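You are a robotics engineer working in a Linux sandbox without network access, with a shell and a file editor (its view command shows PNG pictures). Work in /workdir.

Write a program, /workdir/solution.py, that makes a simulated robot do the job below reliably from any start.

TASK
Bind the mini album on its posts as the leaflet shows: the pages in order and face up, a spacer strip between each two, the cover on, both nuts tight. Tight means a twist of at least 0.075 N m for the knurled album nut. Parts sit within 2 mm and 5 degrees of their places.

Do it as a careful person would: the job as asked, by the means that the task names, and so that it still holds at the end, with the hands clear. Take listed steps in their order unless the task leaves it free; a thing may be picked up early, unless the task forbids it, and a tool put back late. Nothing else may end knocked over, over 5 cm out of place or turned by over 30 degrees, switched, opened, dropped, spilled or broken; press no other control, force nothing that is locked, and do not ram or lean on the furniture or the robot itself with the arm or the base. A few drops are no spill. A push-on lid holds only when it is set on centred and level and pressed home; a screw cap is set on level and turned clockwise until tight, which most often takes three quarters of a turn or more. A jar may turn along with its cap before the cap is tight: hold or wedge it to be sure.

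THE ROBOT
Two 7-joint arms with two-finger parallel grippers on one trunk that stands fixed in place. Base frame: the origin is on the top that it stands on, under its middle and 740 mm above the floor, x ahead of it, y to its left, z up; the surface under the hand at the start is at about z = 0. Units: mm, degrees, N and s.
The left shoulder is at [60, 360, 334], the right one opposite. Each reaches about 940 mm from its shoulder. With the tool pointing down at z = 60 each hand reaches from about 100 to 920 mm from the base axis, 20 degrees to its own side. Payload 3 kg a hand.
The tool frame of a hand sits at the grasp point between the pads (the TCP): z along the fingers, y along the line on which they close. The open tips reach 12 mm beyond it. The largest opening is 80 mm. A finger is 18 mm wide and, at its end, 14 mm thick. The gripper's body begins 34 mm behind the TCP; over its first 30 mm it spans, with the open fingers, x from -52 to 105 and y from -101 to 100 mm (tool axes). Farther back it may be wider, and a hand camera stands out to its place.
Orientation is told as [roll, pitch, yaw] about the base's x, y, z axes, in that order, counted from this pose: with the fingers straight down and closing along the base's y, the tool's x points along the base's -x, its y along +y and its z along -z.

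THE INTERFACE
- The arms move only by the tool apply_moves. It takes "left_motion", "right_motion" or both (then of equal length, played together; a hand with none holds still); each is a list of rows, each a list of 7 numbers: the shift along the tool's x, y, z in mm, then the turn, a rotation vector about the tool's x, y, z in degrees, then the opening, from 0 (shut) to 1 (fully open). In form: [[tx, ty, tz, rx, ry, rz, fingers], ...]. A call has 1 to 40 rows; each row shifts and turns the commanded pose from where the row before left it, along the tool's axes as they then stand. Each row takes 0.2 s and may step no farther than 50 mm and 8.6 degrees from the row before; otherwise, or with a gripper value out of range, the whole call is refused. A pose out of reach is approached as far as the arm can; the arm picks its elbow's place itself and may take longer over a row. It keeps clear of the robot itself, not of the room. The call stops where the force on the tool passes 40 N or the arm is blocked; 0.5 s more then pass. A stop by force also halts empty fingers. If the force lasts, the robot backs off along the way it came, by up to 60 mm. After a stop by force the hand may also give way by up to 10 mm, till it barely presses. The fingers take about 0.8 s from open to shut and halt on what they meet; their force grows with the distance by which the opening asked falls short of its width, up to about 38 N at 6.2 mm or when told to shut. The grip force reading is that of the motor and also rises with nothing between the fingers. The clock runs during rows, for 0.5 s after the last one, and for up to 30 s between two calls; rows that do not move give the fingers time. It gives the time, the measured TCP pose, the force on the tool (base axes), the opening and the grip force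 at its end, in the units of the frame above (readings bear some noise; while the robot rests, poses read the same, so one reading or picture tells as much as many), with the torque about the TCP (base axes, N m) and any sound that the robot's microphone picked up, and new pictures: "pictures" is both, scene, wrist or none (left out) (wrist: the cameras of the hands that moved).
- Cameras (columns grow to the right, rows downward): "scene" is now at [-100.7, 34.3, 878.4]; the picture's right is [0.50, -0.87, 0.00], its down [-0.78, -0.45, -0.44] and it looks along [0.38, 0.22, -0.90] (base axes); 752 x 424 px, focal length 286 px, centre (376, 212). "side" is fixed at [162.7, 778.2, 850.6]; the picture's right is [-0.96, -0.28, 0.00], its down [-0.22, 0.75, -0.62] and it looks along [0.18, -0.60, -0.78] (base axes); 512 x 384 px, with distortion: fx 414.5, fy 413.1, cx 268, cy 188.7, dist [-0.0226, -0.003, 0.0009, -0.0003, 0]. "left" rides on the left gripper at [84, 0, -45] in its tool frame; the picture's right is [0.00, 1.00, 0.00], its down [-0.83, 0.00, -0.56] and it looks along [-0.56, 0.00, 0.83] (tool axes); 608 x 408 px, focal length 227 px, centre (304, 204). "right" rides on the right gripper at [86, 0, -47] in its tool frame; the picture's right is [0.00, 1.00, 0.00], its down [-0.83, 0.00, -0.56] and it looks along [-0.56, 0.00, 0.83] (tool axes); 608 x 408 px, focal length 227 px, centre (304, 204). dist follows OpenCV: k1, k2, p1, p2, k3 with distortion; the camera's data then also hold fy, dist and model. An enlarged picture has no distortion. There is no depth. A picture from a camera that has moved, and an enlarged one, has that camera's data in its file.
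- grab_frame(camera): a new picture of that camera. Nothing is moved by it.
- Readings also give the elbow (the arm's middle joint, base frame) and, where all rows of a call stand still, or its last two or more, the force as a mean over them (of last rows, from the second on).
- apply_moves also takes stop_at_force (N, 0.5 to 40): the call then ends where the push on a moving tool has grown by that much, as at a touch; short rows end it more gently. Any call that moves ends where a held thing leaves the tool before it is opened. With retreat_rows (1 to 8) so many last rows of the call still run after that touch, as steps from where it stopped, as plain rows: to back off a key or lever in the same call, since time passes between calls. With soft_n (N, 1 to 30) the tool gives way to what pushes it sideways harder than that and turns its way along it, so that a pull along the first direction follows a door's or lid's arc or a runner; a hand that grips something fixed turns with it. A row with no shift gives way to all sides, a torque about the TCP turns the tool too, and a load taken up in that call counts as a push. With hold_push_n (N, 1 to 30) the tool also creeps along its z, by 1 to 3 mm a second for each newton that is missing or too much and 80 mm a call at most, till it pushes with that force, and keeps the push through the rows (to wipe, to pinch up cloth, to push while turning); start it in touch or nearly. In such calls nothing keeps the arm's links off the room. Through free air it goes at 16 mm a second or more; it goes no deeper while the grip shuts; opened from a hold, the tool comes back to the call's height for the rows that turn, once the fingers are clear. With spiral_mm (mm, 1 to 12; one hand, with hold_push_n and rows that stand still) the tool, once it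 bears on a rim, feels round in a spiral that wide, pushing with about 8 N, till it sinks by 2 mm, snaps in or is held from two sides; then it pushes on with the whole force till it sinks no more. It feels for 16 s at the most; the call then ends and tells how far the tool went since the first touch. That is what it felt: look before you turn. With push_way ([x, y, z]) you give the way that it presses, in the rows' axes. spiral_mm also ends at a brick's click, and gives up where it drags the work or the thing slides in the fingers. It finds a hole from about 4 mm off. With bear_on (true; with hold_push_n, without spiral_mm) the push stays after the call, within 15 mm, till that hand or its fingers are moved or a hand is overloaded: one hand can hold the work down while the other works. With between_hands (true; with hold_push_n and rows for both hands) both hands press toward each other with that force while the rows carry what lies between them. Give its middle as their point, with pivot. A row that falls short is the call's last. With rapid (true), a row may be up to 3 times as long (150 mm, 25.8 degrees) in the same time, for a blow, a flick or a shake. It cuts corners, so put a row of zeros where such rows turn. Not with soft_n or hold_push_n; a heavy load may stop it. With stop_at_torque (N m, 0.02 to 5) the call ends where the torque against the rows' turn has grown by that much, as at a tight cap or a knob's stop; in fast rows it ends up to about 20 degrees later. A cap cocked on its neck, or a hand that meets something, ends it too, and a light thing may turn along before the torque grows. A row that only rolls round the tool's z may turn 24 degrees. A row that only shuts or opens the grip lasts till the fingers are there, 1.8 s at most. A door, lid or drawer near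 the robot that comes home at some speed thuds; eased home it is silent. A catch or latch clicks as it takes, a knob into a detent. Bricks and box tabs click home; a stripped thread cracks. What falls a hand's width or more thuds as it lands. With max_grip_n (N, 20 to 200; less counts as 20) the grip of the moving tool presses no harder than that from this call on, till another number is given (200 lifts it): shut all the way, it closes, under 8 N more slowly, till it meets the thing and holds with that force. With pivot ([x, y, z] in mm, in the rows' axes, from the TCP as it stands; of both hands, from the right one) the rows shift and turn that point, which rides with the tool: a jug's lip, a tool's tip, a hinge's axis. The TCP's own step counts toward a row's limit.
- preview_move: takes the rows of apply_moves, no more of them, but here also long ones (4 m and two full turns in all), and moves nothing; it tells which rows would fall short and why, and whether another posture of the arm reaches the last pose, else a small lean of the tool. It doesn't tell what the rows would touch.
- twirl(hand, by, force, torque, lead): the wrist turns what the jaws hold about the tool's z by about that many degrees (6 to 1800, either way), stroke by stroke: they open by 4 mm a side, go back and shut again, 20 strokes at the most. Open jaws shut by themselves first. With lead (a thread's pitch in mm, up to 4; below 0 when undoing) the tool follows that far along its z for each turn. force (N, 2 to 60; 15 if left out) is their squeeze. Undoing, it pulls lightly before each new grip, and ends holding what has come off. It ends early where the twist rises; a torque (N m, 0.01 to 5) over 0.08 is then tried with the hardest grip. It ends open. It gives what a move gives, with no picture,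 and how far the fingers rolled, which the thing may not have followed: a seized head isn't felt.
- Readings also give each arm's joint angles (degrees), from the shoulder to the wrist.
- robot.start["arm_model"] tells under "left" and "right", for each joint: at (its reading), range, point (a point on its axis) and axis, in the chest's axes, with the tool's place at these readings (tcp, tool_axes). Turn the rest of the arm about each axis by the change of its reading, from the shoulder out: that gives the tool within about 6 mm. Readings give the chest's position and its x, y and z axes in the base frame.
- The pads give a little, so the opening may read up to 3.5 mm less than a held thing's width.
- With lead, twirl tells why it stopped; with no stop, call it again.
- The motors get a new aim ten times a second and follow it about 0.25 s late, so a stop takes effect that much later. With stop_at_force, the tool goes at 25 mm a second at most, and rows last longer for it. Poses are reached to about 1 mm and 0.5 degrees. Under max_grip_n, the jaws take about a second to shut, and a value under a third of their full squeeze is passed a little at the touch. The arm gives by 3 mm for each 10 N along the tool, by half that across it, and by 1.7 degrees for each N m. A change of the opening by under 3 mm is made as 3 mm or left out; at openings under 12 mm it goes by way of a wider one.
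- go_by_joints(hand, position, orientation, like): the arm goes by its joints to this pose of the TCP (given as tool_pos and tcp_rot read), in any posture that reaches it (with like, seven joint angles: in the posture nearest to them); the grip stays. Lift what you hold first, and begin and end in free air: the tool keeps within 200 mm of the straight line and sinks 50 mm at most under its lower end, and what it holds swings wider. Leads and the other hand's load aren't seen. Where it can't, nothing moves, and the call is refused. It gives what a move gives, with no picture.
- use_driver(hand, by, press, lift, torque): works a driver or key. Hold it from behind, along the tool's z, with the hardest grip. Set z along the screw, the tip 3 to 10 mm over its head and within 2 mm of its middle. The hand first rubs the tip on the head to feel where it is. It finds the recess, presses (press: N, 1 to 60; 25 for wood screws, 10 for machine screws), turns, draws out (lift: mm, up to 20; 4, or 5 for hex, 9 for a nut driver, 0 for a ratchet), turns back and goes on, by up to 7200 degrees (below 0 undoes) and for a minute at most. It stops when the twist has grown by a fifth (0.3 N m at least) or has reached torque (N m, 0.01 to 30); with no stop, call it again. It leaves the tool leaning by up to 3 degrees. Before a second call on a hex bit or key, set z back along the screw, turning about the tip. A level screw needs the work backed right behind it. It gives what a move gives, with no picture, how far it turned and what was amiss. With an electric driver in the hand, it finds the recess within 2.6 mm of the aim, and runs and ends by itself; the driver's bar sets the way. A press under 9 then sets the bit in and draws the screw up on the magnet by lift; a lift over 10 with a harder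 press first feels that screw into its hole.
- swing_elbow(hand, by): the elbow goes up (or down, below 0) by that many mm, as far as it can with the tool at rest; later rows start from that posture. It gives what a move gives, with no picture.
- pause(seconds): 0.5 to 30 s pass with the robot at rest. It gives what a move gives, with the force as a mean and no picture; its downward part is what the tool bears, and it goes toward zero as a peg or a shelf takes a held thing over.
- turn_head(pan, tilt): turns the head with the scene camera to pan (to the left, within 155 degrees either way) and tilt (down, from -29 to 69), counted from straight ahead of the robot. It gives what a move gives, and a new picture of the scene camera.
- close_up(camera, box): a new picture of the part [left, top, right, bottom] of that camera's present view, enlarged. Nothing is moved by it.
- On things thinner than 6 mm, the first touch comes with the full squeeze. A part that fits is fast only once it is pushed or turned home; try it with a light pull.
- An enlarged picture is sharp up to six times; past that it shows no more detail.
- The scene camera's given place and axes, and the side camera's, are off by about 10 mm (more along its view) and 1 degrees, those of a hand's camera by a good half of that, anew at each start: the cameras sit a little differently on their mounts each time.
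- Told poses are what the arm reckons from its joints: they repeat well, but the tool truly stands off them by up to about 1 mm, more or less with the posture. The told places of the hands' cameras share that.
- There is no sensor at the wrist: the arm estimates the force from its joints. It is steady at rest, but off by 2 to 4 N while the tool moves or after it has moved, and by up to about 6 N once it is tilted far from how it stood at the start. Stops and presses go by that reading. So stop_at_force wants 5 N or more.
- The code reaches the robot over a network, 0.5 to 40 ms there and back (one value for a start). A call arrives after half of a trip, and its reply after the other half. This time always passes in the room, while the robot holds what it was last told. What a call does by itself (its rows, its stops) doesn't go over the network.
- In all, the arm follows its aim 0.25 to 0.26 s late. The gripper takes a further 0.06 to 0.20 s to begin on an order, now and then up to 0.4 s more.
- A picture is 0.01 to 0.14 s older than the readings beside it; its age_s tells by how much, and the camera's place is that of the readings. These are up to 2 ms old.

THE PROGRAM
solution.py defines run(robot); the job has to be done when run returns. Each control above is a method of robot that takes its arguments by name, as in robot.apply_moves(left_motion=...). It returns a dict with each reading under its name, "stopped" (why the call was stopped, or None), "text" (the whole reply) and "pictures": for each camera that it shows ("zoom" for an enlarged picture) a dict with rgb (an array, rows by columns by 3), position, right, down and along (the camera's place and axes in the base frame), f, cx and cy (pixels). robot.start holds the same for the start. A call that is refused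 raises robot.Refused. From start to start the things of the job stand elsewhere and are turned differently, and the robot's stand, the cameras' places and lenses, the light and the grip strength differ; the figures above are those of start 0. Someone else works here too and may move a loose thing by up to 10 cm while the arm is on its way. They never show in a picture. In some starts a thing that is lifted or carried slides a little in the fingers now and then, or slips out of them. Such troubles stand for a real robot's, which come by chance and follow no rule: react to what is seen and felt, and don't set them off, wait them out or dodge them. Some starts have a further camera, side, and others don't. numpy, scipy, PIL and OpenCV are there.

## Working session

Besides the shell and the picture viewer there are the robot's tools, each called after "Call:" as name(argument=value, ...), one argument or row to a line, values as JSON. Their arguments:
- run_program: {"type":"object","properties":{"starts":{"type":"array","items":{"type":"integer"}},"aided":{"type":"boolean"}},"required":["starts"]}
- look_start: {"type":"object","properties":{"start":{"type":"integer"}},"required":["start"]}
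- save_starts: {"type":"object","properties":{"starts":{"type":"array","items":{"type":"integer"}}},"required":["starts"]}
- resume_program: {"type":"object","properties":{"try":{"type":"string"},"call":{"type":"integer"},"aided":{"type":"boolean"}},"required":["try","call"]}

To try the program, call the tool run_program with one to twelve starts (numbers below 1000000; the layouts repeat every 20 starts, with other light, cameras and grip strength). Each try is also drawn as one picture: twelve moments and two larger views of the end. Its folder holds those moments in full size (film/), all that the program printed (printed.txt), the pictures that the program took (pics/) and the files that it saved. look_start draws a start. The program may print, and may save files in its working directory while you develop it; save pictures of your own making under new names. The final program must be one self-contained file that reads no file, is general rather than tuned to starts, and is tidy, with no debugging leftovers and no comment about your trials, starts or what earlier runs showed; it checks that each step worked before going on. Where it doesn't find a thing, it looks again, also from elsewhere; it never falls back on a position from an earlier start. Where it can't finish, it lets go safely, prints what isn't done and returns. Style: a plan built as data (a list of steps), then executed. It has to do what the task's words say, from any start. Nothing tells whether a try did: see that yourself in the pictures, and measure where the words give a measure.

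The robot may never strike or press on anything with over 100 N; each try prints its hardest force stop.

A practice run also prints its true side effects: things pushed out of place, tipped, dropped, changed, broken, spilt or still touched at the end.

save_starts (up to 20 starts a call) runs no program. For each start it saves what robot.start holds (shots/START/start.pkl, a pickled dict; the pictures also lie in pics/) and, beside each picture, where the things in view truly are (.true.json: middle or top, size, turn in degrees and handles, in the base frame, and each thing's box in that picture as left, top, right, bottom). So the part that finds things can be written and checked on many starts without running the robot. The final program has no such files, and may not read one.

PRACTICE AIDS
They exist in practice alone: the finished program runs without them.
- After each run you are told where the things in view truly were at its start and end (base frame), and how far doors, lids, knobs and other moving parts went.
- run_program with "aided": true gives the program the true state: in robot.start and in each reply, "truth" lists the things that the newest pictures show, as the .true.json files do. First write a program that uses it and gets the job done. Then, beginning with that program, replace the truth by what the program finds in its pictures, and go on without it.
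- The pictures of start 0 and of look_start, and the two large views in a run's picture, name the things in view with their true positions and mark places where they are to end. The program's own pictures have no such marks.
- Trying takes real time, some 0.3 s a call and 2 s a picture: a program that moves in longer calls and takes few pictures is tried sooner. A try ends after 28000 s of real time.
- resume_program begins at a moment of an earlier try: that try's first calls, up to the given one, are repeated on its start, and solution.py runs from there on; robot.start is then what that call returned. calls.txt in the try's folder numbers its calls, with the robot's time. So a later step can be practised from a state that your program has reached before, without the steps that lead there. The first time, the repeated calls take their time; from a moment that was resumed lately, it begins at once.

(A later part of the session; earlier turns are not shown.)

```bash
cd /workdir; sed -n 1,430p src/p3_job.py
```

```text
# --------------------------------------------------------------------------------- job

Load = namedtuple("Load", "name pose")
Pick = namedtuple("Pick", "key arm grip rest")
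LOOK_RISE = 62.0
NUT_GRIP = 4.0
# Degrees and N m. Weaker fingers slip before the first twist is reached; the last is still tight.
TWIRLS = [(360, 0.15), (720, 0.15), (720, 0.15), (720, 0.15), (360, 0.125), (360, 0.105), (720, 0.105)]
CALIBRATION_VIEWS = [
    ((0, 0, 70), (0, 0, 90)), ((0, 35, 60), (0, 30, 90)), ((-55, 10, 60), (0, 0, 90)),
    ((50, 10, 60), (0, 0, 90)), ((0, -15, 80), (0, -20, 90)), ((0, -30, 150), (0, 0, 90)),
    ((0, 0, 70), (0, 0, 175)), ((5, 0, 70), (0, 0, 0)), ((0, 0, 70), (0, 0, -90)),
]


def extent(name):
    """The corners of the box around a part, in its own frame."""
    plate = KINDS[name].plate
    if plate is None:
        return corners((-NUT_RADIUS, NUT_RADIUS), (-NUT_RADIUS, NUT_RADIUS), (-NUT_HEIGHT, 0))
    return corners((-plate.half_width, plate.half_width), (-HALF_LENGTH, HALF_LENGTH), (-plate.thickness, 0))


def size_of(name):
    return np.ptp(extent(name), axis=0)


def between_pads(name, pose):
    """A part's pose in the tool's axes, centred and squared as the shutting pads leave it."""
    across = pose[:3, 0] if name != "nut" else np.cross(pose[:3, 2], np.cross((0, 1, 0), pose[:3, 2]))
    turn = np.eye(4)
    turn[:3, :3] = Rotation.from_rotvec(np.cross(across, (0, np.sign(across[1]), 0))).as_matrix()
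    pose = turn @ pose
    return frame((0, -pose[1, 3], 0)) @ pose


def hand_meets(pose, top):
    """Whether the gripper's body comes down on a nut whose top is at that place."""
    local = within(pose, top)
    gaps = [np.linalg.norm(local[:2] - np.clip(local[:2], box.min(0), box.max(0))) for box in np.split(HAND[:, :2], 2)]
    return local[2] < HAND[:, 2].max() + 3 and min(gaps) < NUT_RADIUS


class Job:
    def __init__(self, robot):
        self.robot = robot
        self.left, self.right = Arm(robot, "left"), Arm(robot, "right")
        self.board = None
        self.album = None
        self.order = None
        self.stack = []
        self.nuts_on = []
        self.known = {name: [] for name in KINDS}
        self.rests = {}
        self.bad_grips = set()

    # ---- getting about

    @property
    def floor(self):
        return self.board.height if self.board else 0.0

    def clear(self, arm, way, load=None, over_album=True):
        """Whether the hand keeps off the leaflet, the board and the nuts, and a load off the album."""
        if self.board is None:
            return True
        for start, end in zip(way, way[1:]):
            step = step_between(start, end)
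            for share in np.linspace(0, 1, 7)[1:]:
                pose = nudged(start, np.r_[0, 0, 0, step[3:] * share])
                pose[:3, 3] += share * (end[:3, 3] - start[:3, 3])
                hand = placed(pose, HAND)
                if np.any(hand[:, 0] > self.board.high[0] + 12 + 0.55 * hand[:, 2]) or hand[:, 2].min() < self.floor + 16:
                    return False
                if any(hand_meets(pose, self.nut_at(side, self.stack_height)[:3, 3]) for side in self.nuts_on):
                    return False
                if load and not over_album and self.over_album(load.name, pose @ load.pose):
                    return False
        return True

    def over_album(self, name, pose, margin=8):
        low, high = extent(name)[[0, -1]]
        local = within(self.album, placed(pose, grid(np.linspace(low[0], high[0], 4), np.linspace(low[1], high[1], 6))))
        return np.any((np.abs(local[..., 0] + PAGE.hole_x) < PAGE.half_width + margin)
                      & (np.abs(local[..., 1]) < HALF_LENGTH + margin))

    def route(self, arm, goal, before=(), after=(), load=None):
        """A way to the goal that the arm can go: up, across and down. None if there is none."""
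        start = before[-1] if before else arm.pose
        height = self.floor + (66 if load else 80)
        up, over = at_least(start, height), at_least(goal, height)
        if not self.clear(arm, [over, goal, *after]):
            return None
        lane = self.board.middle[0] + 65 if self.board else 400
        ys = up[1, 3], over[1, 3]
        hubs = [[], [np.clip(360 * arm.outward, min(ys), max(ys))], ys]
        turn = wrapped(heading(over) - heading(up))
        turns = [turn] + [turn - np.copysign(360, turn)] * int(abs(turn) > 25)
        ways = [[up, *sweep([up, *(frame((lane, y, max(up[2, 3], over[2, 3]))) for y in hub), over], by), goal]
                for by in turns for hub in hubs]
        ways = [way for way in ways if self.clear(arm, way)]
        if load:
            ways.sort(key=lambda way: not self.clear(arm, way, load, over_album=False))
        for way in ways:
            fine, possible = arm.preview([*before, *way, *after])
            if fine or not possible:
                return way if fine else None
        return None

    def travel(self, arm, goal):
        """Goes to the goal with an empty hand, if it can. Tells whether it got there."""
        self.make_room(arm)
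        way = self.route(arm, goal)
        return way is not None and not arm.follow(way)

    def make_room(self, arm):
        """Parks the other arm, and sees to it that this one starts from a good posture."""
        self.park(self.right if arm is self.left else self.left)
        if arm is self.left and arm.twisted:
            self.park(arm)
        elif arm is self.right and (arm.twisted or arm.parked):
            self.get_ready(arm)

    def get_ready(self, arm):
        """Brings the hand to where the upper arm stands upright, and untwists the arm there."""
        ready = tool_frame((410, -110 * arm.outward, 280), (0, 0, -45 * arm.outward))
        if not arm.parked:
            arm.follow(self.route(arm, ready) or [at_least(arm.pose, self.floor + 170)])
            if arm.twisted:
                arm.raise_elbow()
        if arm.parked or arm.twisted:
            arm.go_by_joints(ready)

    def park(self, arm):
        if arm.parked:
            return
        if arm.twisted or arm.pose[2, 3] < 330:
            self.get_ready(arm)
        goal = tool_frame((330, 620 * arm.outward, 300), (0, 0, 45 * arm.outward))
        if not arm.go_by_joints(goal):
            way = self.route(arm, goal)
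            if way is None or arm.follow(way):
                raise Unfinished(f"the {arm.side} arm finds no way out of the work area")
        arm.parked = True

    # ---- preparing

    def withdraw_hands(self):
        for arm in (self.left, self.right):
            high = at_least(arm.pose, 350)
            arm.follow([frame((-30, 0, 0)) @ high, frame((min(0, 420 - high[0, 3]), 0, 0)) @ high])
        self.park(self.left)

    def survey(self):
        for y in (120, -50, 280):
            if self.travel(self.right, tool_frame((380, y, 300), (0, 25, 0))):
                self.overview = self.right.look()
                board = Board(self.overview)
                if board.found:
                    self.board = board
                    self.remember(self.overview, KINDS)
                    debug(f"  board {board.low} {board.high}")  #D
                    if any(self.known[name] for name in PAGE_COLOURS):
                        return
        raise Unfinished("the craft board with the parts was not found")

    def read_leaflet(self):
        x, y = self.board.middle
        for back, aside, height, pitch in ((30, 0, 280, -45), (0, -70, 270, -45), (50, 60, 250, -50), (0, 0, 330, -38)):
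            if self.travel(self.right, tool_frame((x + back, min(y + aside, 230), height), (0, pitch, 0))):
                self.order = leaflet_order(self.right.look(), self.board)
                if self.order:
                    print("The leaflet's order:", ", ".join(self.order))
                    return
        raise Unfinished("the leaflet could not be read")

    def calibrate(self, side):
        """Finds how a hand camera sits, by looking at one page from several sides."""
        arm = getattr(self, side)
        handy = np.array([370, 330 if arm is self.left else -20])
        pages = sorted((name for name in PAGE_COLOURS if self.known[name]),
                       key=lambda name: np.linalg.norm(self.known[name][0][:2, 3] - handy))
        self.make_room(arm)
        for name in (pages[:1] + pages)[:4]:
            views, poses = [], []
            page = self.where(name)
            spot = frame(page[:3, 3])
            for offset, rpy in CALIBRATION_VIEWS:
                if self.travel(arm, spot @ tool_frame(offset, rpy)):
                    view = arm.look(placed(page, extent(name)), margin=12)
                    pose = self.sight(view, name, spot[:3, 3], (spot[2, 3] - self.floor,))
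                    if pose is not None:
                        views.append(view)
                        poses.append(pose)
            self.known[name] = poses[-1:]
            if len(views) >= 4:
                mount, miss, doubt = solve_mount(views, poses)
                if miss < 1.2 and doubt < 1:
                    arm.mount = mount
                    if arm is self.right:
                        self.overview.mount = mount
                        self.board = Board(self.overview)
                        self.remember(self.overview, KINDS)
                    return
        raise Unfinished(f"the {side} hand's camera could not be calibrated")

    def find_album(self):
        """The back has the cover's paper; its posts tell it from the cover."""
        for _ in range(2):
            for back in sorted(self.known["cover"], key=lambda pose: hole_contrast(self.overview, COVER, pose)):
                back = turned_toward(levelled(back), np.eye(4))
                views = self.album_views(back @ frame((COVER.hole_x, 0, 0)))
                if len(views) < 2:
                    continue
                starts = [raised(back, rise) for rise in (0, -5, 5, -10, -15)]
                back = levelled(best_fit(views, [plate_outline(COVER, holes=False)], starts,
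                                         (8, 8, 8, 0.5, 0.5, 4), (6, 4, 2, 1, 0.6)).pose)
                starts = [back @ frame(rpy=(0, 0, yaw)) @ frame((COVER.hole_x, y, 0))
                          for y in (0, -4, 4, -8, 8) for yaw in (0, 180)]
                posts = best_fit(views, [posts_outline(0)], starts, (3, 4, 0.01, 0.01, 0.01, 3), (3, 2, 1, 0.6), 0.8)
                debug(f"  back {show(back)} posts {show(posts.pose)} s {posts.support:.2f}")  #D
                debug_draw("album", views, [(posts_outline(0), posts.pose), (plate_outline(COVER, False), back)])  #D
                if posts.support > 0.6:
                    self.album = posts.pose
                    self.board.height = back[2, 3] - BACK_THICKNESS
                    self.known["cover"] = [pose for pose in self.known["cover"] if not self.bound("cover", pose)]
                    self.note_rests()
                    return
            self.known["cover"] = []
            self.where("cover")
        raise Unfinished("the album back with its posts was not found")

    def note_rests(self):
        """Where the parts lie at first, others can be laid down later."""
        risers = [frame((*pose[:2, 3], self.floor + RISER_HEIGHT), (0, 0, heading(turned_toward(pose, self.album))))
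                  for name in PAGE_COLOURS + ["cover"] for pose in self.known[name]]
        self.rests = {name: risers for name in KINDS}
        self.rests["nut"] = [frame((*pose[:2, 3], self.floor)) for pose in self.known["nut"] + risers]

    # ---- keeping track of the loose parts

    def bound(self, name, pose):
        """Whether what was seen at this pose is the album or a part that is on it."""
        if self.album is None:
            return False
        x, y, z = within(self.album, pose[:3, 3])
        if name == "nut":
            return z > self.stack_height and any(np.hypot(x, y - side * HOLE_Y) < 12 for side in self.nuts_on)
        aligned = abs(pose[:3, 1] @ self.album[:3, 1]) > 0.995
        return aligned and abs(x + KINDS[name].plate.hole_x) < 8 and abs(y) < 12 and name in ("spacer", "cover")

    def sightings(self, view, name, around=None, heights=(10,)):
        found = []
        for height in heights:
            top = TopView(view, self.floor + height, self.board, around)
            found += top.sightings(name, 8 if name in ("spacer", "nut") else 4)
        found.sort(key=lambda sighting: -sighting.support)
        poses = []
        for sighting in found:
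            if not self.bound(name, sighting.pose) and not any(near(sighting.pose, pose, 20) for pose in poses):
                poses.append(sighting.pose)
        return poses if name in ("spacer", "nut", "cover") else poses[:1]

    def remember(self, view, names, heights=(10,)):
        for name in names:
            found = self.sightings(view, name, heights=heights)
            if found:
                self.known[name] = found
            debug(f"  seen {name}: " + " | ".join(show(pose) for pose in found))  #D

    def sight(self, view, name, around, heights=(10,)):
        """The pose of the part of that kind that a picture shows nearest to a place."""
        found = self.sightings(view, name, around, heights)
        return min(found, key=lambda pose: np.linalg.norm(pose[:3, 3] - around), default=None)

    def forget(self, name, pose):
        self.known[name] = [other for other in self.known[name] if not near(other, pose, 25)]

    def where(self, name):
        """Where a loose part of that kind was last seen. Looks for one if none is known."""
        x, y = self.board.middle
        lookouts = [(self.right, 30, -50, 300), (self.left, 50, 270, 300), (self.right, 30, -260, 300),
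                    (self.right, 60, -50, 190), (self.right, 60, -250, 190), (self.left, 70, 130, 190),
                    (self.left, 70, 300, 190), (self.right, -40, -130, 230), (self.left, 0, 400, 260)]
        for arm, ahead, aside, height in lookouts:
            if self.known[name]:
                break
            if self.travel(arm, tool_frame((x + ahead, y + aside, height), (0, 25, 0))):
                self.remember(arm.look(), [name], heights=(10, 35))
        if not self.known[name]:
            raise Unfinished(f"no loose {name} was found")
        return self.known[name][0]

    # ---- picking up and putting down

    def grips(self, name, pose, direct, view):
        """Named poses of the hand in the part's frame, the most convenient first."""
        width, _, thickness = size_of(name)
        if name == "nut":
            options = [(abs(yaw - 90) / 90, yaw, tool_frame((0, 0, NUT_GRIP), (0, 0, yaw - heading(pose))))
                       for yaw in (90, 135, 45, 0, 180, -45, -90)]
        else:
            depth = 1.5 if direct else 3.0
            leans = (0,) if direct else (0, 15, 30, -10, 42)
            offsets = (0, -9, 9, -43, 43) if name == "spacer" else (0, -15, 15, -28, 28)
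            offsets += () if direct else (-50, 50)
            options = [(abs(offset) / 30 + abs(lean) / 12 + abs(wrapped(heading(pose) + yaw - 45)) / 400, (lean, offset, yaw),
                        tool_frame((0, offset, TIP - thickness - depth), (0, lean, yaw)))
                       for lean, offset, yaw in product(leans, offsets, (90, -90))]
        if view is not None:
            grey = board_grey(view, self.board)
            beside = np.linspace(width / 2 + 3, width / 2 + 21, 8)
            prints = grid(np.linspace(-10, 10, 9), np.r_[-beside, beside], TIP - 2)
            options = [(cost + 8 * stands_out(*tones(view.colours(points), grey))[view.shows(points)].sum() / 144, label, grip)
                       for cost, label, grip in options for points in [placed(pose @ grip, prints)]]
        return [option[1:] for option in sorted(options, key=lambda option: option[0])]

    def free_rests(self, name):
        taken = [pose for poses in self.known.values() for pose in poses]
        return [rest for rest in self.rests[name] if not any(near(rest, pose, 50 if name == "nut" else 60) for pose in taken)]

    def choose(self, name, pose, target, verdicts, view):
        """An arm and a grip with which the part gets to its target, or else to a free rest.

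        What is found out about each grip is kept in verdicts.
        """
        rests = sorted(self.free_rests(name), key=lambda rest: np.linalg.norm(rest[:2, 3] - (350, 0)))[:2]
        for arm, direct in ((self.right, True), (self.left, False), (self.right, False)):
            for label, grip in self.grips(name, pose, direct, view):
                key, load = (arm.side, direct, label), Load(name, np.linalg.inv(grip))
                if key not in verdicts:
                    yaws = (0, 180, -20, 160) if name == "spacer" else (0, -25, 25, 180)
                    goals = target(load) if direct else [rest @ frame((0, 0, size_of(name)[2]), (0, 0, yaw)) @ grip
                                                         for rest in rests for yaw in yaws]
                    goal = self.reachable_goal(arm, pose @ grip, load, goals)
                    verdicts[key] = None if goal is None else Pick(key, arm, grip, None if direct else goal @ load.pose)
                if verdicts[key]:
                    debug(f"  choice {key} {arm.reply[arm.side + '_joint angles']}")  #D
                    return verdicts[key]
        return None

    def reachable_goal(self, arm, hand, load, goals):
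        """The first of the goals to which the arm can carry what it grips at that pose."""
        above, goals = raised(hand, LOOK_RISE), [goal for goal in goals if arm.might_reach(goal)]
        if not (goals and arm.might_reach(hand) and arm.might_reach(above)):
            return None
        self.make_room(arm)
        way = self.route(arm, above, after=[hand])
        return next((goal for goal in goals if way and self.route(arm, goal, before=[*way, hand], load=load)), None)

    def fetch(self, name, target):
        """Ends with the part in the right hand, held so that it can go to its target."""
        for _ in range(4):
            pick = self.pick_up(name, target)
            if pick.rest is None:
                return
            self.put_down(pick.arm, pick.rest)
        raise Mishap("no good grip was found")

    def approach(self, name, target):
        """Brings a hand over the part. Gives the grip chosen, the part's pose and the picture of it."""
        pose, verdicts = self.where(name), dict.fromkeys(self.bad_grips)
        pick = self.choose(name, pose, target, verdicts, None)
        for number in range(6):
            if pick is None:
                self.forget(name, pose)
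                self.bad_grips.clear()
                raise Mishap(f"the {name} lies out of reach")
            arm, before, hand = pick.arm, pick, pose @ pick.grip
            arm.opening = FULL_OPENING
            if not self.travel(arm, raised(hand, LOOK_RISE)):
                self.bad_grips.add(pick.key)
                raise Mishap("the way to it was blocked")
            seen, view = self.look_at(arm, name, pose)
            stayed, pose = near(seen, pose, 20, 15), seen
            if not stayed:
                verdicts = {}
            elif not arm.preview([raised(pose @ pick.grip, rise) for rise in (45, 20, 0)])[0]:
                debug(f"  no way down {arm.reply[arm.side + '_joint angles']}")  #D
                verdicts[pick.key] = None
            elif number:
                return pick, pose, view
            pick = self.choose(name, pose, target, verdicts, view)
            if pick is before and near(arm.pose, raised(hand, LOOK_RISE), 10):
                return pick, pose, view
        raise Mishap(f"no hand got over the {name}")

    def look_at(self, arm, name, pose):
        """Finds the part again from close by. Gives its pose and the picture."""
        view = arm.look(placed(pose, extent(name)), margin=12)
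        seen = self.sight(view, name, pose[:3, 3], (pose[2, 3] - self.floor,))
        if seen is None:
            view = arm.look()
            seen = self.sight(view, name, pose[:3, 3], (10, 30))
        self.forget(name, pose)
        if seen is None:
            raise Mishap(f"the {name} is not where it was")
        seen = turned_toward(seen, pose) if name == "spacer" else seen
        debug(f"  look {name} {show(seen)}" + truth_of(name, seen))  #D
        self.forget(name, seen)
        self.known[name].insert(0, seen)
        return seen, view

    def pick_up(self, name, target):
        pick, pose, view = self.approach(name, target)
        arm, (width, _, thickness) = pick.arm, size_of(name)
        arm.opening = width + 14
        arm.follow([raised(pose @ pick.grip, 45), raised(pose @ pick.grip, 20)], 25)
        close = arm.look(placed(pose, extent(name)))
        if name == "nut":
            above_board = pose[2, 3] - thickness - self.floor
            start = along_ray(view, pose, -above_board) if abs(above_board) < 4 else pose
            pose, share = fit([close], nut_outline, start, (3, 3, 3, 0.5, 0.5, 0.01), (2, 1, 0.6, 0.4))
        else:
            pose, _ = best_fit([view, close], outlines_of(name), [pose], (3, 3, 4, 3, 3, 3), (3, 2, 1, 0.6))
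            share = max(support([close], outline, pose) for outline in outlines_of(name))
        debug(f"  close {name} {show(pose)} s {share:.2f}" + truth_of(name, pose))  #D
        debug_draw("pick_" + name, [view, close], [(outlines_of(name)[0], pose)])  #D
        if share < 0.5:
            arm.rise(LOOK_RISE - 20)
            raise Mishap(f"the {name} has moved")
        hand = (levelled(pose) if tilt(pose) < 2.5 else pose) @ pick.grip
        arm.settle(raised(hand, 13), 0.5 if name == "nut" else 1.0, 1.0)
        flat = name != "nut" and pose[2, 3] - thickness < self.floor + 2.5
        arm.descend(raised(hand, -1.5 * flat))
        overlap = -within(pose, placed(arm.pose, (0, 0, TIP)))[2]
        if overlap > (5 if name == "nut" else 1.5):
            arm.jaws(0)
```

```bash
cd /workdir; sed -n 430,850p src/p3_job.py; cat src/dbg.py
```

```text
            arm.jaws(0)
        debug(f"  grip overlap {overlap:.1f} width {arm.width} hand {show(arm.pose)}")  #D
        if abs(arm.width - width + 1) > 3.5:
            arm.jaws(width + 14)
            arm.rise(LOOK_RISE)
            self.bad_grips.add(pick.key)
            raise Mishap(f"the fingers did not get hold of the {name}")
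        self.forget(name, pose)
        self.bad_grips.clear()
        arm.load = Load(name, between_pads(name, np.linalg.inv(arm.pose) @ pose))
        self.carry(arm, [raised(arm.pose, 25)], 10)
        return pick

    def carry(self, arm, way, pace=25):
        stopped = arm.follow(way, pace)
        self.check_load(arm)
        if stopped:
            raise Mishap("the move ended early: " + stopped)

    def carry_to(self, arm, goal):
        way = self.route(arm, goal, load=arm.load)
        if way is None:
            raise Mishap("there is no way with this grip")
        self.carry(arm, way)

    def check_load(self, arm):
        if "left the tool" in (arm.reply["stopped"] or "") or arm.width < size_of(arm.load.name)[0] - 6:
            self.lost(arm)

    def lost(self, arm):
        name, last = arm.load.name, arm.pose @ arm.load.pose
        debug(f"  LOST {name} at {show(last)} t {arm.reply['time']}")  #D
        arm.load = None
        arm.jaws(FULL_OPENING)
        self.look_for_fallen(arm, name, last)
        raise Mishap(f"the {name} slipped out of the fingers")

    def look_for_fallen(self, arm, name, last):
        """Looks for a part below the place where it was last held."""
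        arm.follow([at_least(arm.pose, self.floor + 90)])
        for back, rpy in product((0, 50), ((0, 25, 0), (0, 10, 0), (0, 10, 90), (0, 25, -90))):
            spot = tool_frame((*last[:2, 3], self.floor + 170), rpy) @ frame((-40 + back, 0, 0))
            if self.travel(arm, spot):
                view = arm.look()
                pose = self.sight(view, name, last[:3, 3], (6, 20, 40))
                debug_draw("lost_" + name, [view], [] if pose is None else [(outlines_of(name)[0], pose)])  #D
                debug("  fell to " + ("?" if pose is None else show(pose)) + truth_of(name, last))  #D
                if pose is not None:
                    self.forget(name, pose)
                    self.known[name].insert(0, pose)
                return

    def measure_load(self, arm, enough=0.7):
        """Finds how the part sits in the fingers."""
        name, expected = arm.load.name, arm.pose @ arm.load.pose
        points = placed(expected, extent(name))
        views = [arm.look(points)]
        if name == "nut":
            views[0].finger_margin = -0.5
        else:
            far = points[np.argsort(within(arm.pose, points)[:, 0])[:4]]
            views.append(arm.look(np.vstack([far, far + 0.35 * (expected[:3, 3] - far.mean(0))])))
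        slides = sorted(product((0, -7, 7, -15, 15), (0, -2.5, 2.5), (0, -6, 6, -14, 14)),
                        key=lambda slide: np.abs(slide) @ (1, 2, 1))
        starts = [arm.pose @ frame((x, 0, TIP - 3 + z), (0, pitch, 0)) @ frame((0, 0, 3 - TIP)) @ arm.load.pose
                  for x, z, pitch in slides]
        slack = (5, 5, 3, 8, 8, 5)
        rough = best_fit(views, outlines_of(name), starts, slack, (4, 2, 1, 0.6, 0.4))
        pose, share = max(rough, best_fit(views, outlines_of(name), [rough.pose], slack, (2.5, 1.5, 1, 0.6, 0.4)),
                          key=lambda result: result.support)
        debug(f"  held {name} s {share:.2f} change {step_between(expected, pose).round(2)} at {show(pose)}" + truth_of(name, pose))  #D
        debug_draw("held_" + name, views, [(outlines_of(name)[0], pose)])  #D
        if share < enough:
            arm.follow([arm.pose])
            self.check_load(arm)
            raise Mishap(f"the {name} can't be made out in the fingers")
        arm.load = Load(name, np.linalg.inv(arm.pose) @ pose)
        return pose

    def put_down(self, arm, place):
        """Lays the load down at that pose, or lower, unless something else lies there."""
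        name = arm.load.name
        self.carry_to(arm, raised(place @ np.linalg.inv(arm.load.pose), 25))
        try:
            self.measure_load(arm)
        except Mishap:
            if arm.load is None:
                raise
        goal = raised(place @ np.linalg.inv(arm.load.pose), 12)
        if not (arm.preview([goal, raised(goal, -12)])[0] and self.clear(arm, [arm.pose, goal, raised(goal, -12)])):
            goal = raised(arm.pose, -10)
        self.carry(arm, [goal], 10)
        lowest = placed(arm.pose @ arm.load.pose, extent(name))[:, 2].min()
        arm.lower(lowest - self.floor + 2, 6)
        pose = arm.pose @ arm.load.pose
        if placed(pose, extent(name))[:, 2].min() > self.floor + RISER_HEIGHT + 2.5:
            self.carry(arm, [raised(arm.pose, 20)], 10)
            raise Mishap("the place to lay it down is taken")
        self.let_go(arm)
        self.known[name].insert(0, levelled(pose))

    def let_go(self, arm):
        name, arm.load = arm.load.name, None
        arm.rise(0.6)
        arm.jaws(size_of(name)[0] + 10)
        arm.follow([raised(arm.pose, 15), at_least(raised(arm.pose, 15), self.floor + 80)], 15)
        arm.opening = FULL_OPENING

    def set_aside(self, arm):
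        """Frees a hand that still holds something."""
        if arm.load is None:
            return
        name = arm.load.name
        arm.follow([at_least(arm.pose, self.floor + 76)], 10)
        for rest in sorted(self.free_rests(name), key=lambda rest: np.linalg.norm(rest[:3, 3] - arm.pose[:3, 3])):
            place = turned_toward(rest, arm.pose @ arm.load.pose) @ frame((0, 0, size_of(name)[2]))
            try:
                self.put_down(arm, place)
            except Mishap:
                pass
            if arm.load is None:
                return
        arm.lower(arm.pose[2, 3] - self.floor - TIP, 6)
        self.let_go(arm)

    def persist(self, attempt, times=10):
        for _ in range(times):
            try:
                return attempt()
            except Mishap as mishap:
                print("  Trying again:", mishap)
                for arm in (self.left, self.right):
                    self.set_aside(arm)
        raise Unfinished("it went wrong too often")

    # ---- threading the parts

    @property
    def stack_height(self):
        return sum(size_of(name)[2] for name in self.stack)

    def seat(self, name):
        plate = KINDS[name].plate
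        return self.album @ frame((-plate.hole_x, 0, self.stack_height + plate.thickness))

    def album_views(self, album):
        """Two pictures along the posts, from either side of their line."""
        arm, views = self.right, []
        arm.opening = FULL_OPENING
        album = turned_toward(album, np.eye(4))
        points = placed(album, np.vstack([corners((-46, 9), (-HALF_LENGTH, HALF_LENGTH), (self.stack_height,)),
                                          corners((0,), (-HOLE_Y, HOLE_Y), (POST_HEIGHT,))]))
        for x in (-30, 32):
            for y in (0, -20, -40):
                if self.travel(arm, album @ tool_frame((x, y, POST_HEIGHT + 38), (0, 0, 90))):
                    views.append(arm.look(points, margin=8))
                    break
        return views

    def measure_posts(self, views, height):
        posts = fit(views, posts_outline(height), self.album, (0.7, 0.7, 0.01, 0.01, 0.01, 0.7), (2, 1.2, 0.7, 0.5))
        debug(f"  posts {show(posts.pose)} s {posts.support:.2f}" + truth_of("back", posts.pose))  #D
        if posts.support > 0.45:
            self.album = posts.pose

    def bind(self, name):
        self.persist(lambda: self.try_to_bind(name))
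        self.stack.append(name)

    def bind_page(self, number):
        self.bind(self.order[number])

    def try_to_bind(self, name):
        def seated_hand(load):
            seat = self.seat(name)
            seats = [seat, seat @ frame(rpy=(0, 0, 180))] if name == "spacer" else [seat]
            hands = [seat @ np.linalg.inv(load.pose) for seat in seats]
            return [raised(hand, 2) for hand in hands if abs(wrapped(heading(hand) - 90)) < 90]

        self.fetch(name, seated_hand)
        self.thread(name)
        self.check_seated(name)

    def thread(self, name):
        arm, thickness = self.right, size_of(name)[2]
        seat = self.seat(name)
        if name == "spacer" and abs(wrapped(heading(seat @ np.linalg.inv(arm.load.pose)) - 90)) > 90:
            seat = seat @ frame(rpy=(0, 0, 180))
        travel = POST_HEIGHT - self.stack_height

        def hand_at(gap):
            return raised(seat, travel + gap) @ np.linalg.inv(arm.load.pose)

        self.carry_to(arm, hand_at(9))
        for _ in range(3):
            self.measure_load(arm)
            if tilt(hand_at(0)) > 8 or not arm.preview([hand_at(6), hand_at(3 - travel)])[0]:
                raise Mishap(f"the {name} has shifted too far in the fingers")
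            arm.settle(hand_at(7), 0.8, 0.5)
            for gap in (4, 1.5, -2, -5):
                if arm.descend(hand_at(gap)) > 2:
                    break
                debug(f"  gap {gap} off {step_between(hand_at(gap), arm.pose).round(2)}")  #D
            self.check_load(arm)
            pose = self.measure_load(arm, enough=0.55)
            ends = within(self.album, placed(pose, [(KINDS[name].plate.hole_x, s * HOLE_Y, -thickness) for s in (-1, 1)]))
            debug(f"  engaged {ends.round(1).tolist()} F {arm.reply['right_force']}")  #D
            if ends[:, 2].max() < POST_HEIGHT - 3 and np.hypot(ends[:, 0], np.abs(ends[:, 1]) - HOLE_Y).max() < 2.5:
                break
            self.carry(arm, [raised(arm.pose, 14)], 6)
        else:
            raise Mishap(f"the {name}'s holes did not find the posts")
        for radius in (0.7, 1.3, None):
            gap = arm.descend(hand_at(-travel - 1.5)) - 1.5
            debug(f"  lowered gap {gap:.1f} F {arm.reply['right_force']}")  #D
            if gap < 2.5 + TRINKET_HEIGHT * (name == "spacer") or radius is None or arm.width < size_of(name)[0] - 6:
                break
            arm.wiggle(radius)
            debug(f"  wiggled {show(arm.pose)} {arm.reply['text'].split('head pan')[-1]!r}")  #D
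        self.let_go(arm)

    def check_seated(self, name):
        """Makes sure that the part lies flat on the stack, pressing it down if it hangs."""
        arm, plate = self.right, KINDS[name].plate
        for _ in range(3):
            views = self.album_views(self.album)
            seat, spine = self.seat(name), frame((plate.hole_x, 0, 0))
            starts = [seat @ spine @ frame((0, 0, rise), (0, -droop, 0)) @ np.linalg.inv(spine)
                      for rise, droop in ((0, 0), (4, 0), (5, 6), (10, 12), (18, 15), (26, 15), (12, 0))]
            outline = plate_outline(plate, holes=False)
            pose, share = best_fit(views, [outline], starts, (1, 1, 3, 3, 3, 1), (3, 2, 1, 0.6), 0.8)
            off = within(seat @ spine, (pose @ spine)[:3, 3])
            self.measure_posts(views, self.stack_height + plate.thickness + max(0, off[2]))
            debug(f"  top {name} s {share:.2f} off {off.round(2)} tilt {tilt(pose):.1f}" + truth_of(name, pose))  #D
            debug_draw("top_" + name, views, [(outline, pose), (posts_outline(self.stack_height + plate.thickness), self.album)])  #D
            if share > 0.6 and np.hypot(*off[:2]) < 2 and abs(off[2]) < 1.8 and tilt(pose) < 3.5:
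                return
            self.press_spine()
        raise Unfinished(f"the {name} does not lie flat on the stack")

    def press_spine(self):
        arm = self.right
        arm.opening = 0
        for y in (0, -15):
            if self.travel(arm, turned_toward(self.album @ frame((6, 0, 0)), np.eye(4))
                           @ tool_frame((0, y, POST_HEIGHT + TIP + 3), (0, 0, 90))):
                arm.lower(POST_HEIGHT + 3 - self.stack_height, 9)
                arm.follow([at_least(arm.pose, self.floor + 80)], 15)
                return

    # ---- the nuts

    def nut_at(self, side, height):
        """The pose of a nut on a post, with its underside at that height above the back."""
        return frame(placed(self.album, (0, side * HOLE_Y, height + NUT_HEIGHT)))

    def hand_on_nut(self, side, height, yaw):
        return self.nut_at(side, height) @ tool_frame((0, 0, NUT_GRIP), (0, 0, yaw))

    def screw_on(self, side):
        self.persist(lambda: self.turn_tight(side, self.set_nut_on(side), POST_HEIGHT - 1))
        self.nuts_on.append(side)

    def retighten(self, side):
        """Tightening one nut can ease the other."""
        if QUICK: return  #D
        arm = self.right
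        arm.opening = 2 * NUT_RADIUS + 12
        self.make_room(arm)
        yaw = self.twirling_yaw(side)
        if not self.travel(arm, self.hand_on_nut(side, self.stack_height + 15, yaw)):
            raise Unfinished("the way to the nut was blocked")
        arm.descend(self.hand_on_nut(side, self.stack_height, yaw))
        arm.settle(self.hand_on_nut(side, self.stack_height, yaw), 0.5, 0.5)
        self.turn_tight(side, yaw, self.stack_height)

    def twirling_yaw(self, side):
        """A heading of the hand over a post that leaves the wrist room for its strokes."""
        for yaw in (90, 135, 160):
            strokes = [self.hand_on_nut(side, self.stack_height, yaw + by) for by in (0, -50, 0, 30)]
            if self.route(self.right, self.hand_on_nut(side, POST_HEIGHT + 8, yaw), after=strokes, load=self.right.load):
                return yaw
        return 135

    def set_nut_on(self, side):
        """Sets a nut level on the tip of a post. Gives the hand's heading."""
        arm = self.right
        self.fetch("nut", lambda load: [self.hand_on_nut(side, POST_HEIGHT, yaw) for yaw in (90, 135)])
        yaw = self.twirling_yaw(side)
        self.carry_to(arm, self.hand_on_nut(side, POST_HEIGHT + 8, yaw))

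        def hand_at(gap):
            nut = self.nut_at(side, POST_HEIGHT + gap)
            hand = self.hand_on_nut(side, POST_HEIGHT + gap, yaw)
            return frame(placed(nut, (0, 0, -NUT_HEIGHT)) - placed(hand @ arm.load.pose, (0, 0, -NUT_HEIGHT))) @ hand

        for gaps in ((7, 4), (1.5,)):
            self.measure_load(arm)
            if tilt(arm.load.pose) > 3.5 or np.hypot(*arm.load.pose[:2, 3]) > 1.5 or arm.load.pose[2, 3] > NUT_GRIP + 4:
                raise Mishap("the nut has shifted in the fingers")
            for gap in gaps:
                self.carry(arm, [hand_at(gap)], 5)
        arm.settle(hand_at(1.5))
        arm.descend(hand_at(-3.5), 6)
        debug(f"  nut down {show(arm.pose @ arm.load.pose)} post {self.nut_at(side, POST_HEIGHT)[:3, 3].round(1)}")  #D
        self.check_load(arm)
        return yaw

    def twirl(self, by, twist):
        """Turns the nut in the right hand. Tells whether the twist rose."""
        arm = self.right
        stopped = arm.note(self.robot.twirl(hand=arm.side, by=by, force=15, torque=twist,
                                            lead=float(np.copysign(THREAD_PITCH, by))))
        arm.opening, arm.load = arm.width, None
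        debug(f"  twirl {show(arm.pose)} w {arm.width} {arm.reply['text'].split('head pan')[-1]!r} T {arm.reply['right_ft_torque']}")  #D
        return "rose" in (stopped or "")

    def nut_height(self, side, expected):
        """How high the nut's underside stands above the back, or None if it isn't on its post."""
        arm = self.right
        for rise in (0, 20):
            if rise:
                arm.rise(rise)
            view = arm.look(placed(self.nut_at(side, expected), extent("nut")))
            view.finger_margin = 1.0
            starts = [self.nut_at(side, expected + off) for off in (0, 2, -2, 4)]
            pose, share = best_fit([view], [nut_outline], starts, (1, 1, 3, 4, 4, 1), (2.5, 1.5, 1, 0.6, 0.4), 0.75)
            x, y, z = within(self.album, placed(pose, (0, 0, -NUT_HEIGHT)))
            debug(f"  nut s {share:.2f} {x:.1f} {y:.1f} {z:.1f} tilt {tilt(pose):.1f} expected {expected:.1f} stack {self.stack_height}" + truth_of("nut", pose))  #D
            debug_draw("nut", [view], [(nut_outline, pose)])  #D
            if share > 0.5 and np.hypot(x, y - side * HOLE_Y) < 3:
                return z
        return None

    def turn_tight(self, side, yaw, height):
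        """Runs the nut down its post till it bears on the cover and the twist rises."""
        arm, jams = self.right, 0
        for by, twist in TWIRLS:
            tight = self.twirl(by, twist)
            height = self.nut_height(side, max(self.stack_height, height - THREAD_PITCH * arm.reply["fingers rolled"] / 360))
            if height is None:
                self.look_for_fallen(arm, "nut", self.nut_at(side, self.stack_height))
                raise Mishap("the nut did not take the thread")
            if QUICK: tight, height = True, self.stack_height  #D
            if tight and height < self.stack_height + 1.5:
                arm.rise(30)
                return
            arm.settle(self.hand_on_nut(side, height, yaw), 0.5, 0.5)
            jams = jams + 1 if tight else 0
            if jams == 2:
                break
        if height < self.stack_height + 1.5:
            arm.rise(30)
            raise Unfinished("the nut does not come tight")
        self.take_nut_off(side, height)
        raise Mishap("the nut does not run down its post")

    def take_nut_off(self, side, height):
        arm = self.right
        self.twirl(-min(1800, 360 * (POST_HEIGHT + 1 - height) / THREAD_PITCH), 0.15)
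        if arm.width > 2 * NUT_RADIUS + 1:
            arm.rise(30)
            raise Unfinished("the nut is jammed on its post")
        arm.opening, arm.load = 0, Load("nut", np.linalg.inv(tool_frame((0, 0, NUT_GRIP), (0, 0, 0))))
        self.carry(arm, [raised(arm.pose, 12)], 5)

    def clear_hands(self):
        for arm in (self.left, self.right):
            self.set_aside(arm)
            self.park(arm)


Step = namedtuple("Step", "what action arguments")


def build_plan():
    plan = [
        Step("draw the hands back", Job.withdraw_hands, ()),
        Step("find the board and the parts", Job.survey, ()),
        Step("read the leaflet", Job.read_leaflet, ()),
        Step("calibrate the right camera", Job.calibrate, ("right",)),
        Step("calibrate the left camera", Job.calibrate, ("left",)),
        Step("find the posts", Job.find_album, ()),
    ]
    for number in range(len(PAGE_COLOURS)):
        if number:
            plan.append(Step(f"put on spacer {number}", Job.bind, ("spacer",)))
        plan.append(Step(f"put on page {number + 1}", Job.bind_page, (number,)))
    return plan + [
        Step("put on the cover", Job.bind, ("cover",)),
        Step("screw the first nut tight", Job.screw_on, (-1,)),
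        Step("screw the second nut tight", Job.screw_on, (1,)),
        Step("make sure the first nut is still tight", Job.retighten, (-1,)),
        Step("clear the hands", Job.clear_hands, ()),
    ]


def run(robot):
    if debug_start(robot): return  #D
    job, plan = Job(robot), build_plan()
    for number, step in enumerate(plan):
        if debug_checkpoint(job, number): continue  #D
        print(f"Step {number + 1}: {step.what}")
        debug(f"  t {job.right.reply['time']:.0f} {job.left.reply['time']:.0f}")  #D
        try:
            step.action(job, *step.arguments)
        except (Unfinished, Mishap, robot.Refused) as trouble:
            print("Stopped:", trouble)
            print("Not done:", "; ".join(step.what for step in plan[number:]))
            try:
                job.clear_hands()
            except (Unfinished, Mishap, robot.Refused) as trouble:
                print("The hands could not be cleared:", trouble)
            return
    print("The album is bound.")


import sys, pickle, time, builtins
np.set_printoptions(precision=2, suppress=True, linewidth=200)
_D = dict(log=None, truth=[], n=0, views=0, t0=time.time(), pv=None)
def debug_start(robot):
    _D['log'] = open('log.txt', 'w', buffering=1); _D['pv'] = open('pv.txt', 'w', buffering=1)
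    _D['truth'] = robot.start.get('truth') or []
    if robot.start['time'] > 5:
        pics = dict(robot.start.get('pictures') or {})
        for side in ('left', 'right'):
            if side not in pics: pics[side] = robot.grab_frame(camera=side)['pictures'][side]
        robot.start['pictures'] = pics
    if robot.start['time'] > 5 and not RESUME:
        experiment(robot); return True
def debug(s):
    if _D['log']: _D['log'].write(s + '\n')
    elif _D.get('echo'): builtins.print(s)
def print(*a):
    s = ' '.join(map(str, a)); debug(s + f"   [{time.time() - _D['t0']:.0f}s]")
    if _D['pv']: _D['pv'].write(s + '\n')
    if not s.startswith('Step'): builtins.print(s)
def show(T): return f"[{T[0,3]:.1f} {T[1,3]:.1f} {T[2,3]:.1f}] h{heading(T):.1f} t{tilt(T):.1f}"
def debug_preview(arm, way, text):
    if _D['pv']: _D['pv'].write(f"{arm.side} {len(way)} {show(way[-1])} {text}\n")
def debug_picture(arm, reply):
    if reply.get('truth') is not None: _D['truth'] = reply['truth']
    p = dict(next(iter(reply['pictures'].values())))
    p['rgb'] = cv2.imencode('.webp', np.ascontiguousarray(p['rgb']), [cv2.IMWRITE_WEBP_QUALITY, 100])[1]
    p.update(pose=arm.pose, width=arm.width, mount=arm.mount, side=arm.side, truth=reply.get('truth'), n=_D['views'])
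    with open('views.pkl', 'ab') as f: pickle.dump(p, f)
    debug(f"    view {_D['views']} {arm.side} {show(arm.pose)} f{p['f']:.0f}"); _D['views'] += 1
def truth_of(name, pose):
    c = [t for t in _D['truth'] if name in t['name'] and 'centre' in t]
    if not c: return ''
    t = min(c, key=lambda t: np.linalg.norm(np.array(t['centre']) - pose[:3, 3]))
    return f"  TRUE {t['centre']} y{t['yaw']} t{t['tilt']} z{t.get('foot_top_z')}"
def debug_draw(tag, views, items):
    ims = []
    for view in views:
        im = np.clip(view.rgb, 0, 255).astype(np.uint8)[..., ::-1].copy()
        for outline, pose in items:
            l = np.vstack(visible_edges(view, outline, pose))[:, :3]
            for u in view.project(l): cv2.circle(im, tuple(np.round(u * 16).astype(int)), 10, (0, 255, 0), -1, cv2.LINE_AA, 4)
        ims.append(cv2.resize(im[::-1, ::-1].copy(), (608, 408)))
    if ims: cv2.imwrite(f"d{_D['n']:03d}_{tag}.jpg", np.hstack(ims), [cv2.IMWRITE_JPEG_QUALITY, 88]); debug(f"    drawn d{_D['n']:03d}")
    _D['n'] += 1

RESUME = None
def debug_checkpoint(job, number):
    keys = ('board', 'album', 'order', 'stack', 'nuts_on', 'known', 'rests')
    if RESUME:
        if number < RESUME[1]: return True
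        if number == RESUME[1]:
            d = pickle.loads(__import__('base64').b64decode(RESUME[2]))
            b = Board.__new__(Board); b.__dict__.update(d['board']); d['board'] = b
            for k in keys: setattr(job, k, d[k])
            for a in (job.left, job.right): a.mount, a.parked = d[a.side]
    if job.board is not None:
        d = {k: getattr(job, k) for k in keys}; d['board'] = dict(job.board.__dict__)
        for a in (job.left, job.right): d[a.side] = a.mount, a.parked
        d['time'] = max(job.left.reply['time'], job.right.reply['time'])
        pickle.dump(d, open(f'ck{number + 1:02d}.pkl', 'wb'))
    return False

QUICK = False
def experiment(robot):
    arm = Arm(robot, 'right'); arm.opening = arm.width
    def state(tag):
        r = robot.grab_frame(camera='right')
        debug(f"{tag} " + str([(t['centre'], t['yaw']) for t in r['truth'] if 'nut' in t['name']]))
    state('start'); home = arm.pose
    for torque in (0.15, 0.2, 0.3, 0.4, 0.55, 0.8):
        r = robot.twirl(hand='right', by=90, force=15, torque=torque, lead=0.8); arm.note(r)
        debug(f"twirl {torque} {r['text'].split('head pan')[-1]!r} {show(arm.pose)} T {r['right_ft_torque']}")
        state('  after'); arm.opening = arm.width; arm.settle(home)
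```

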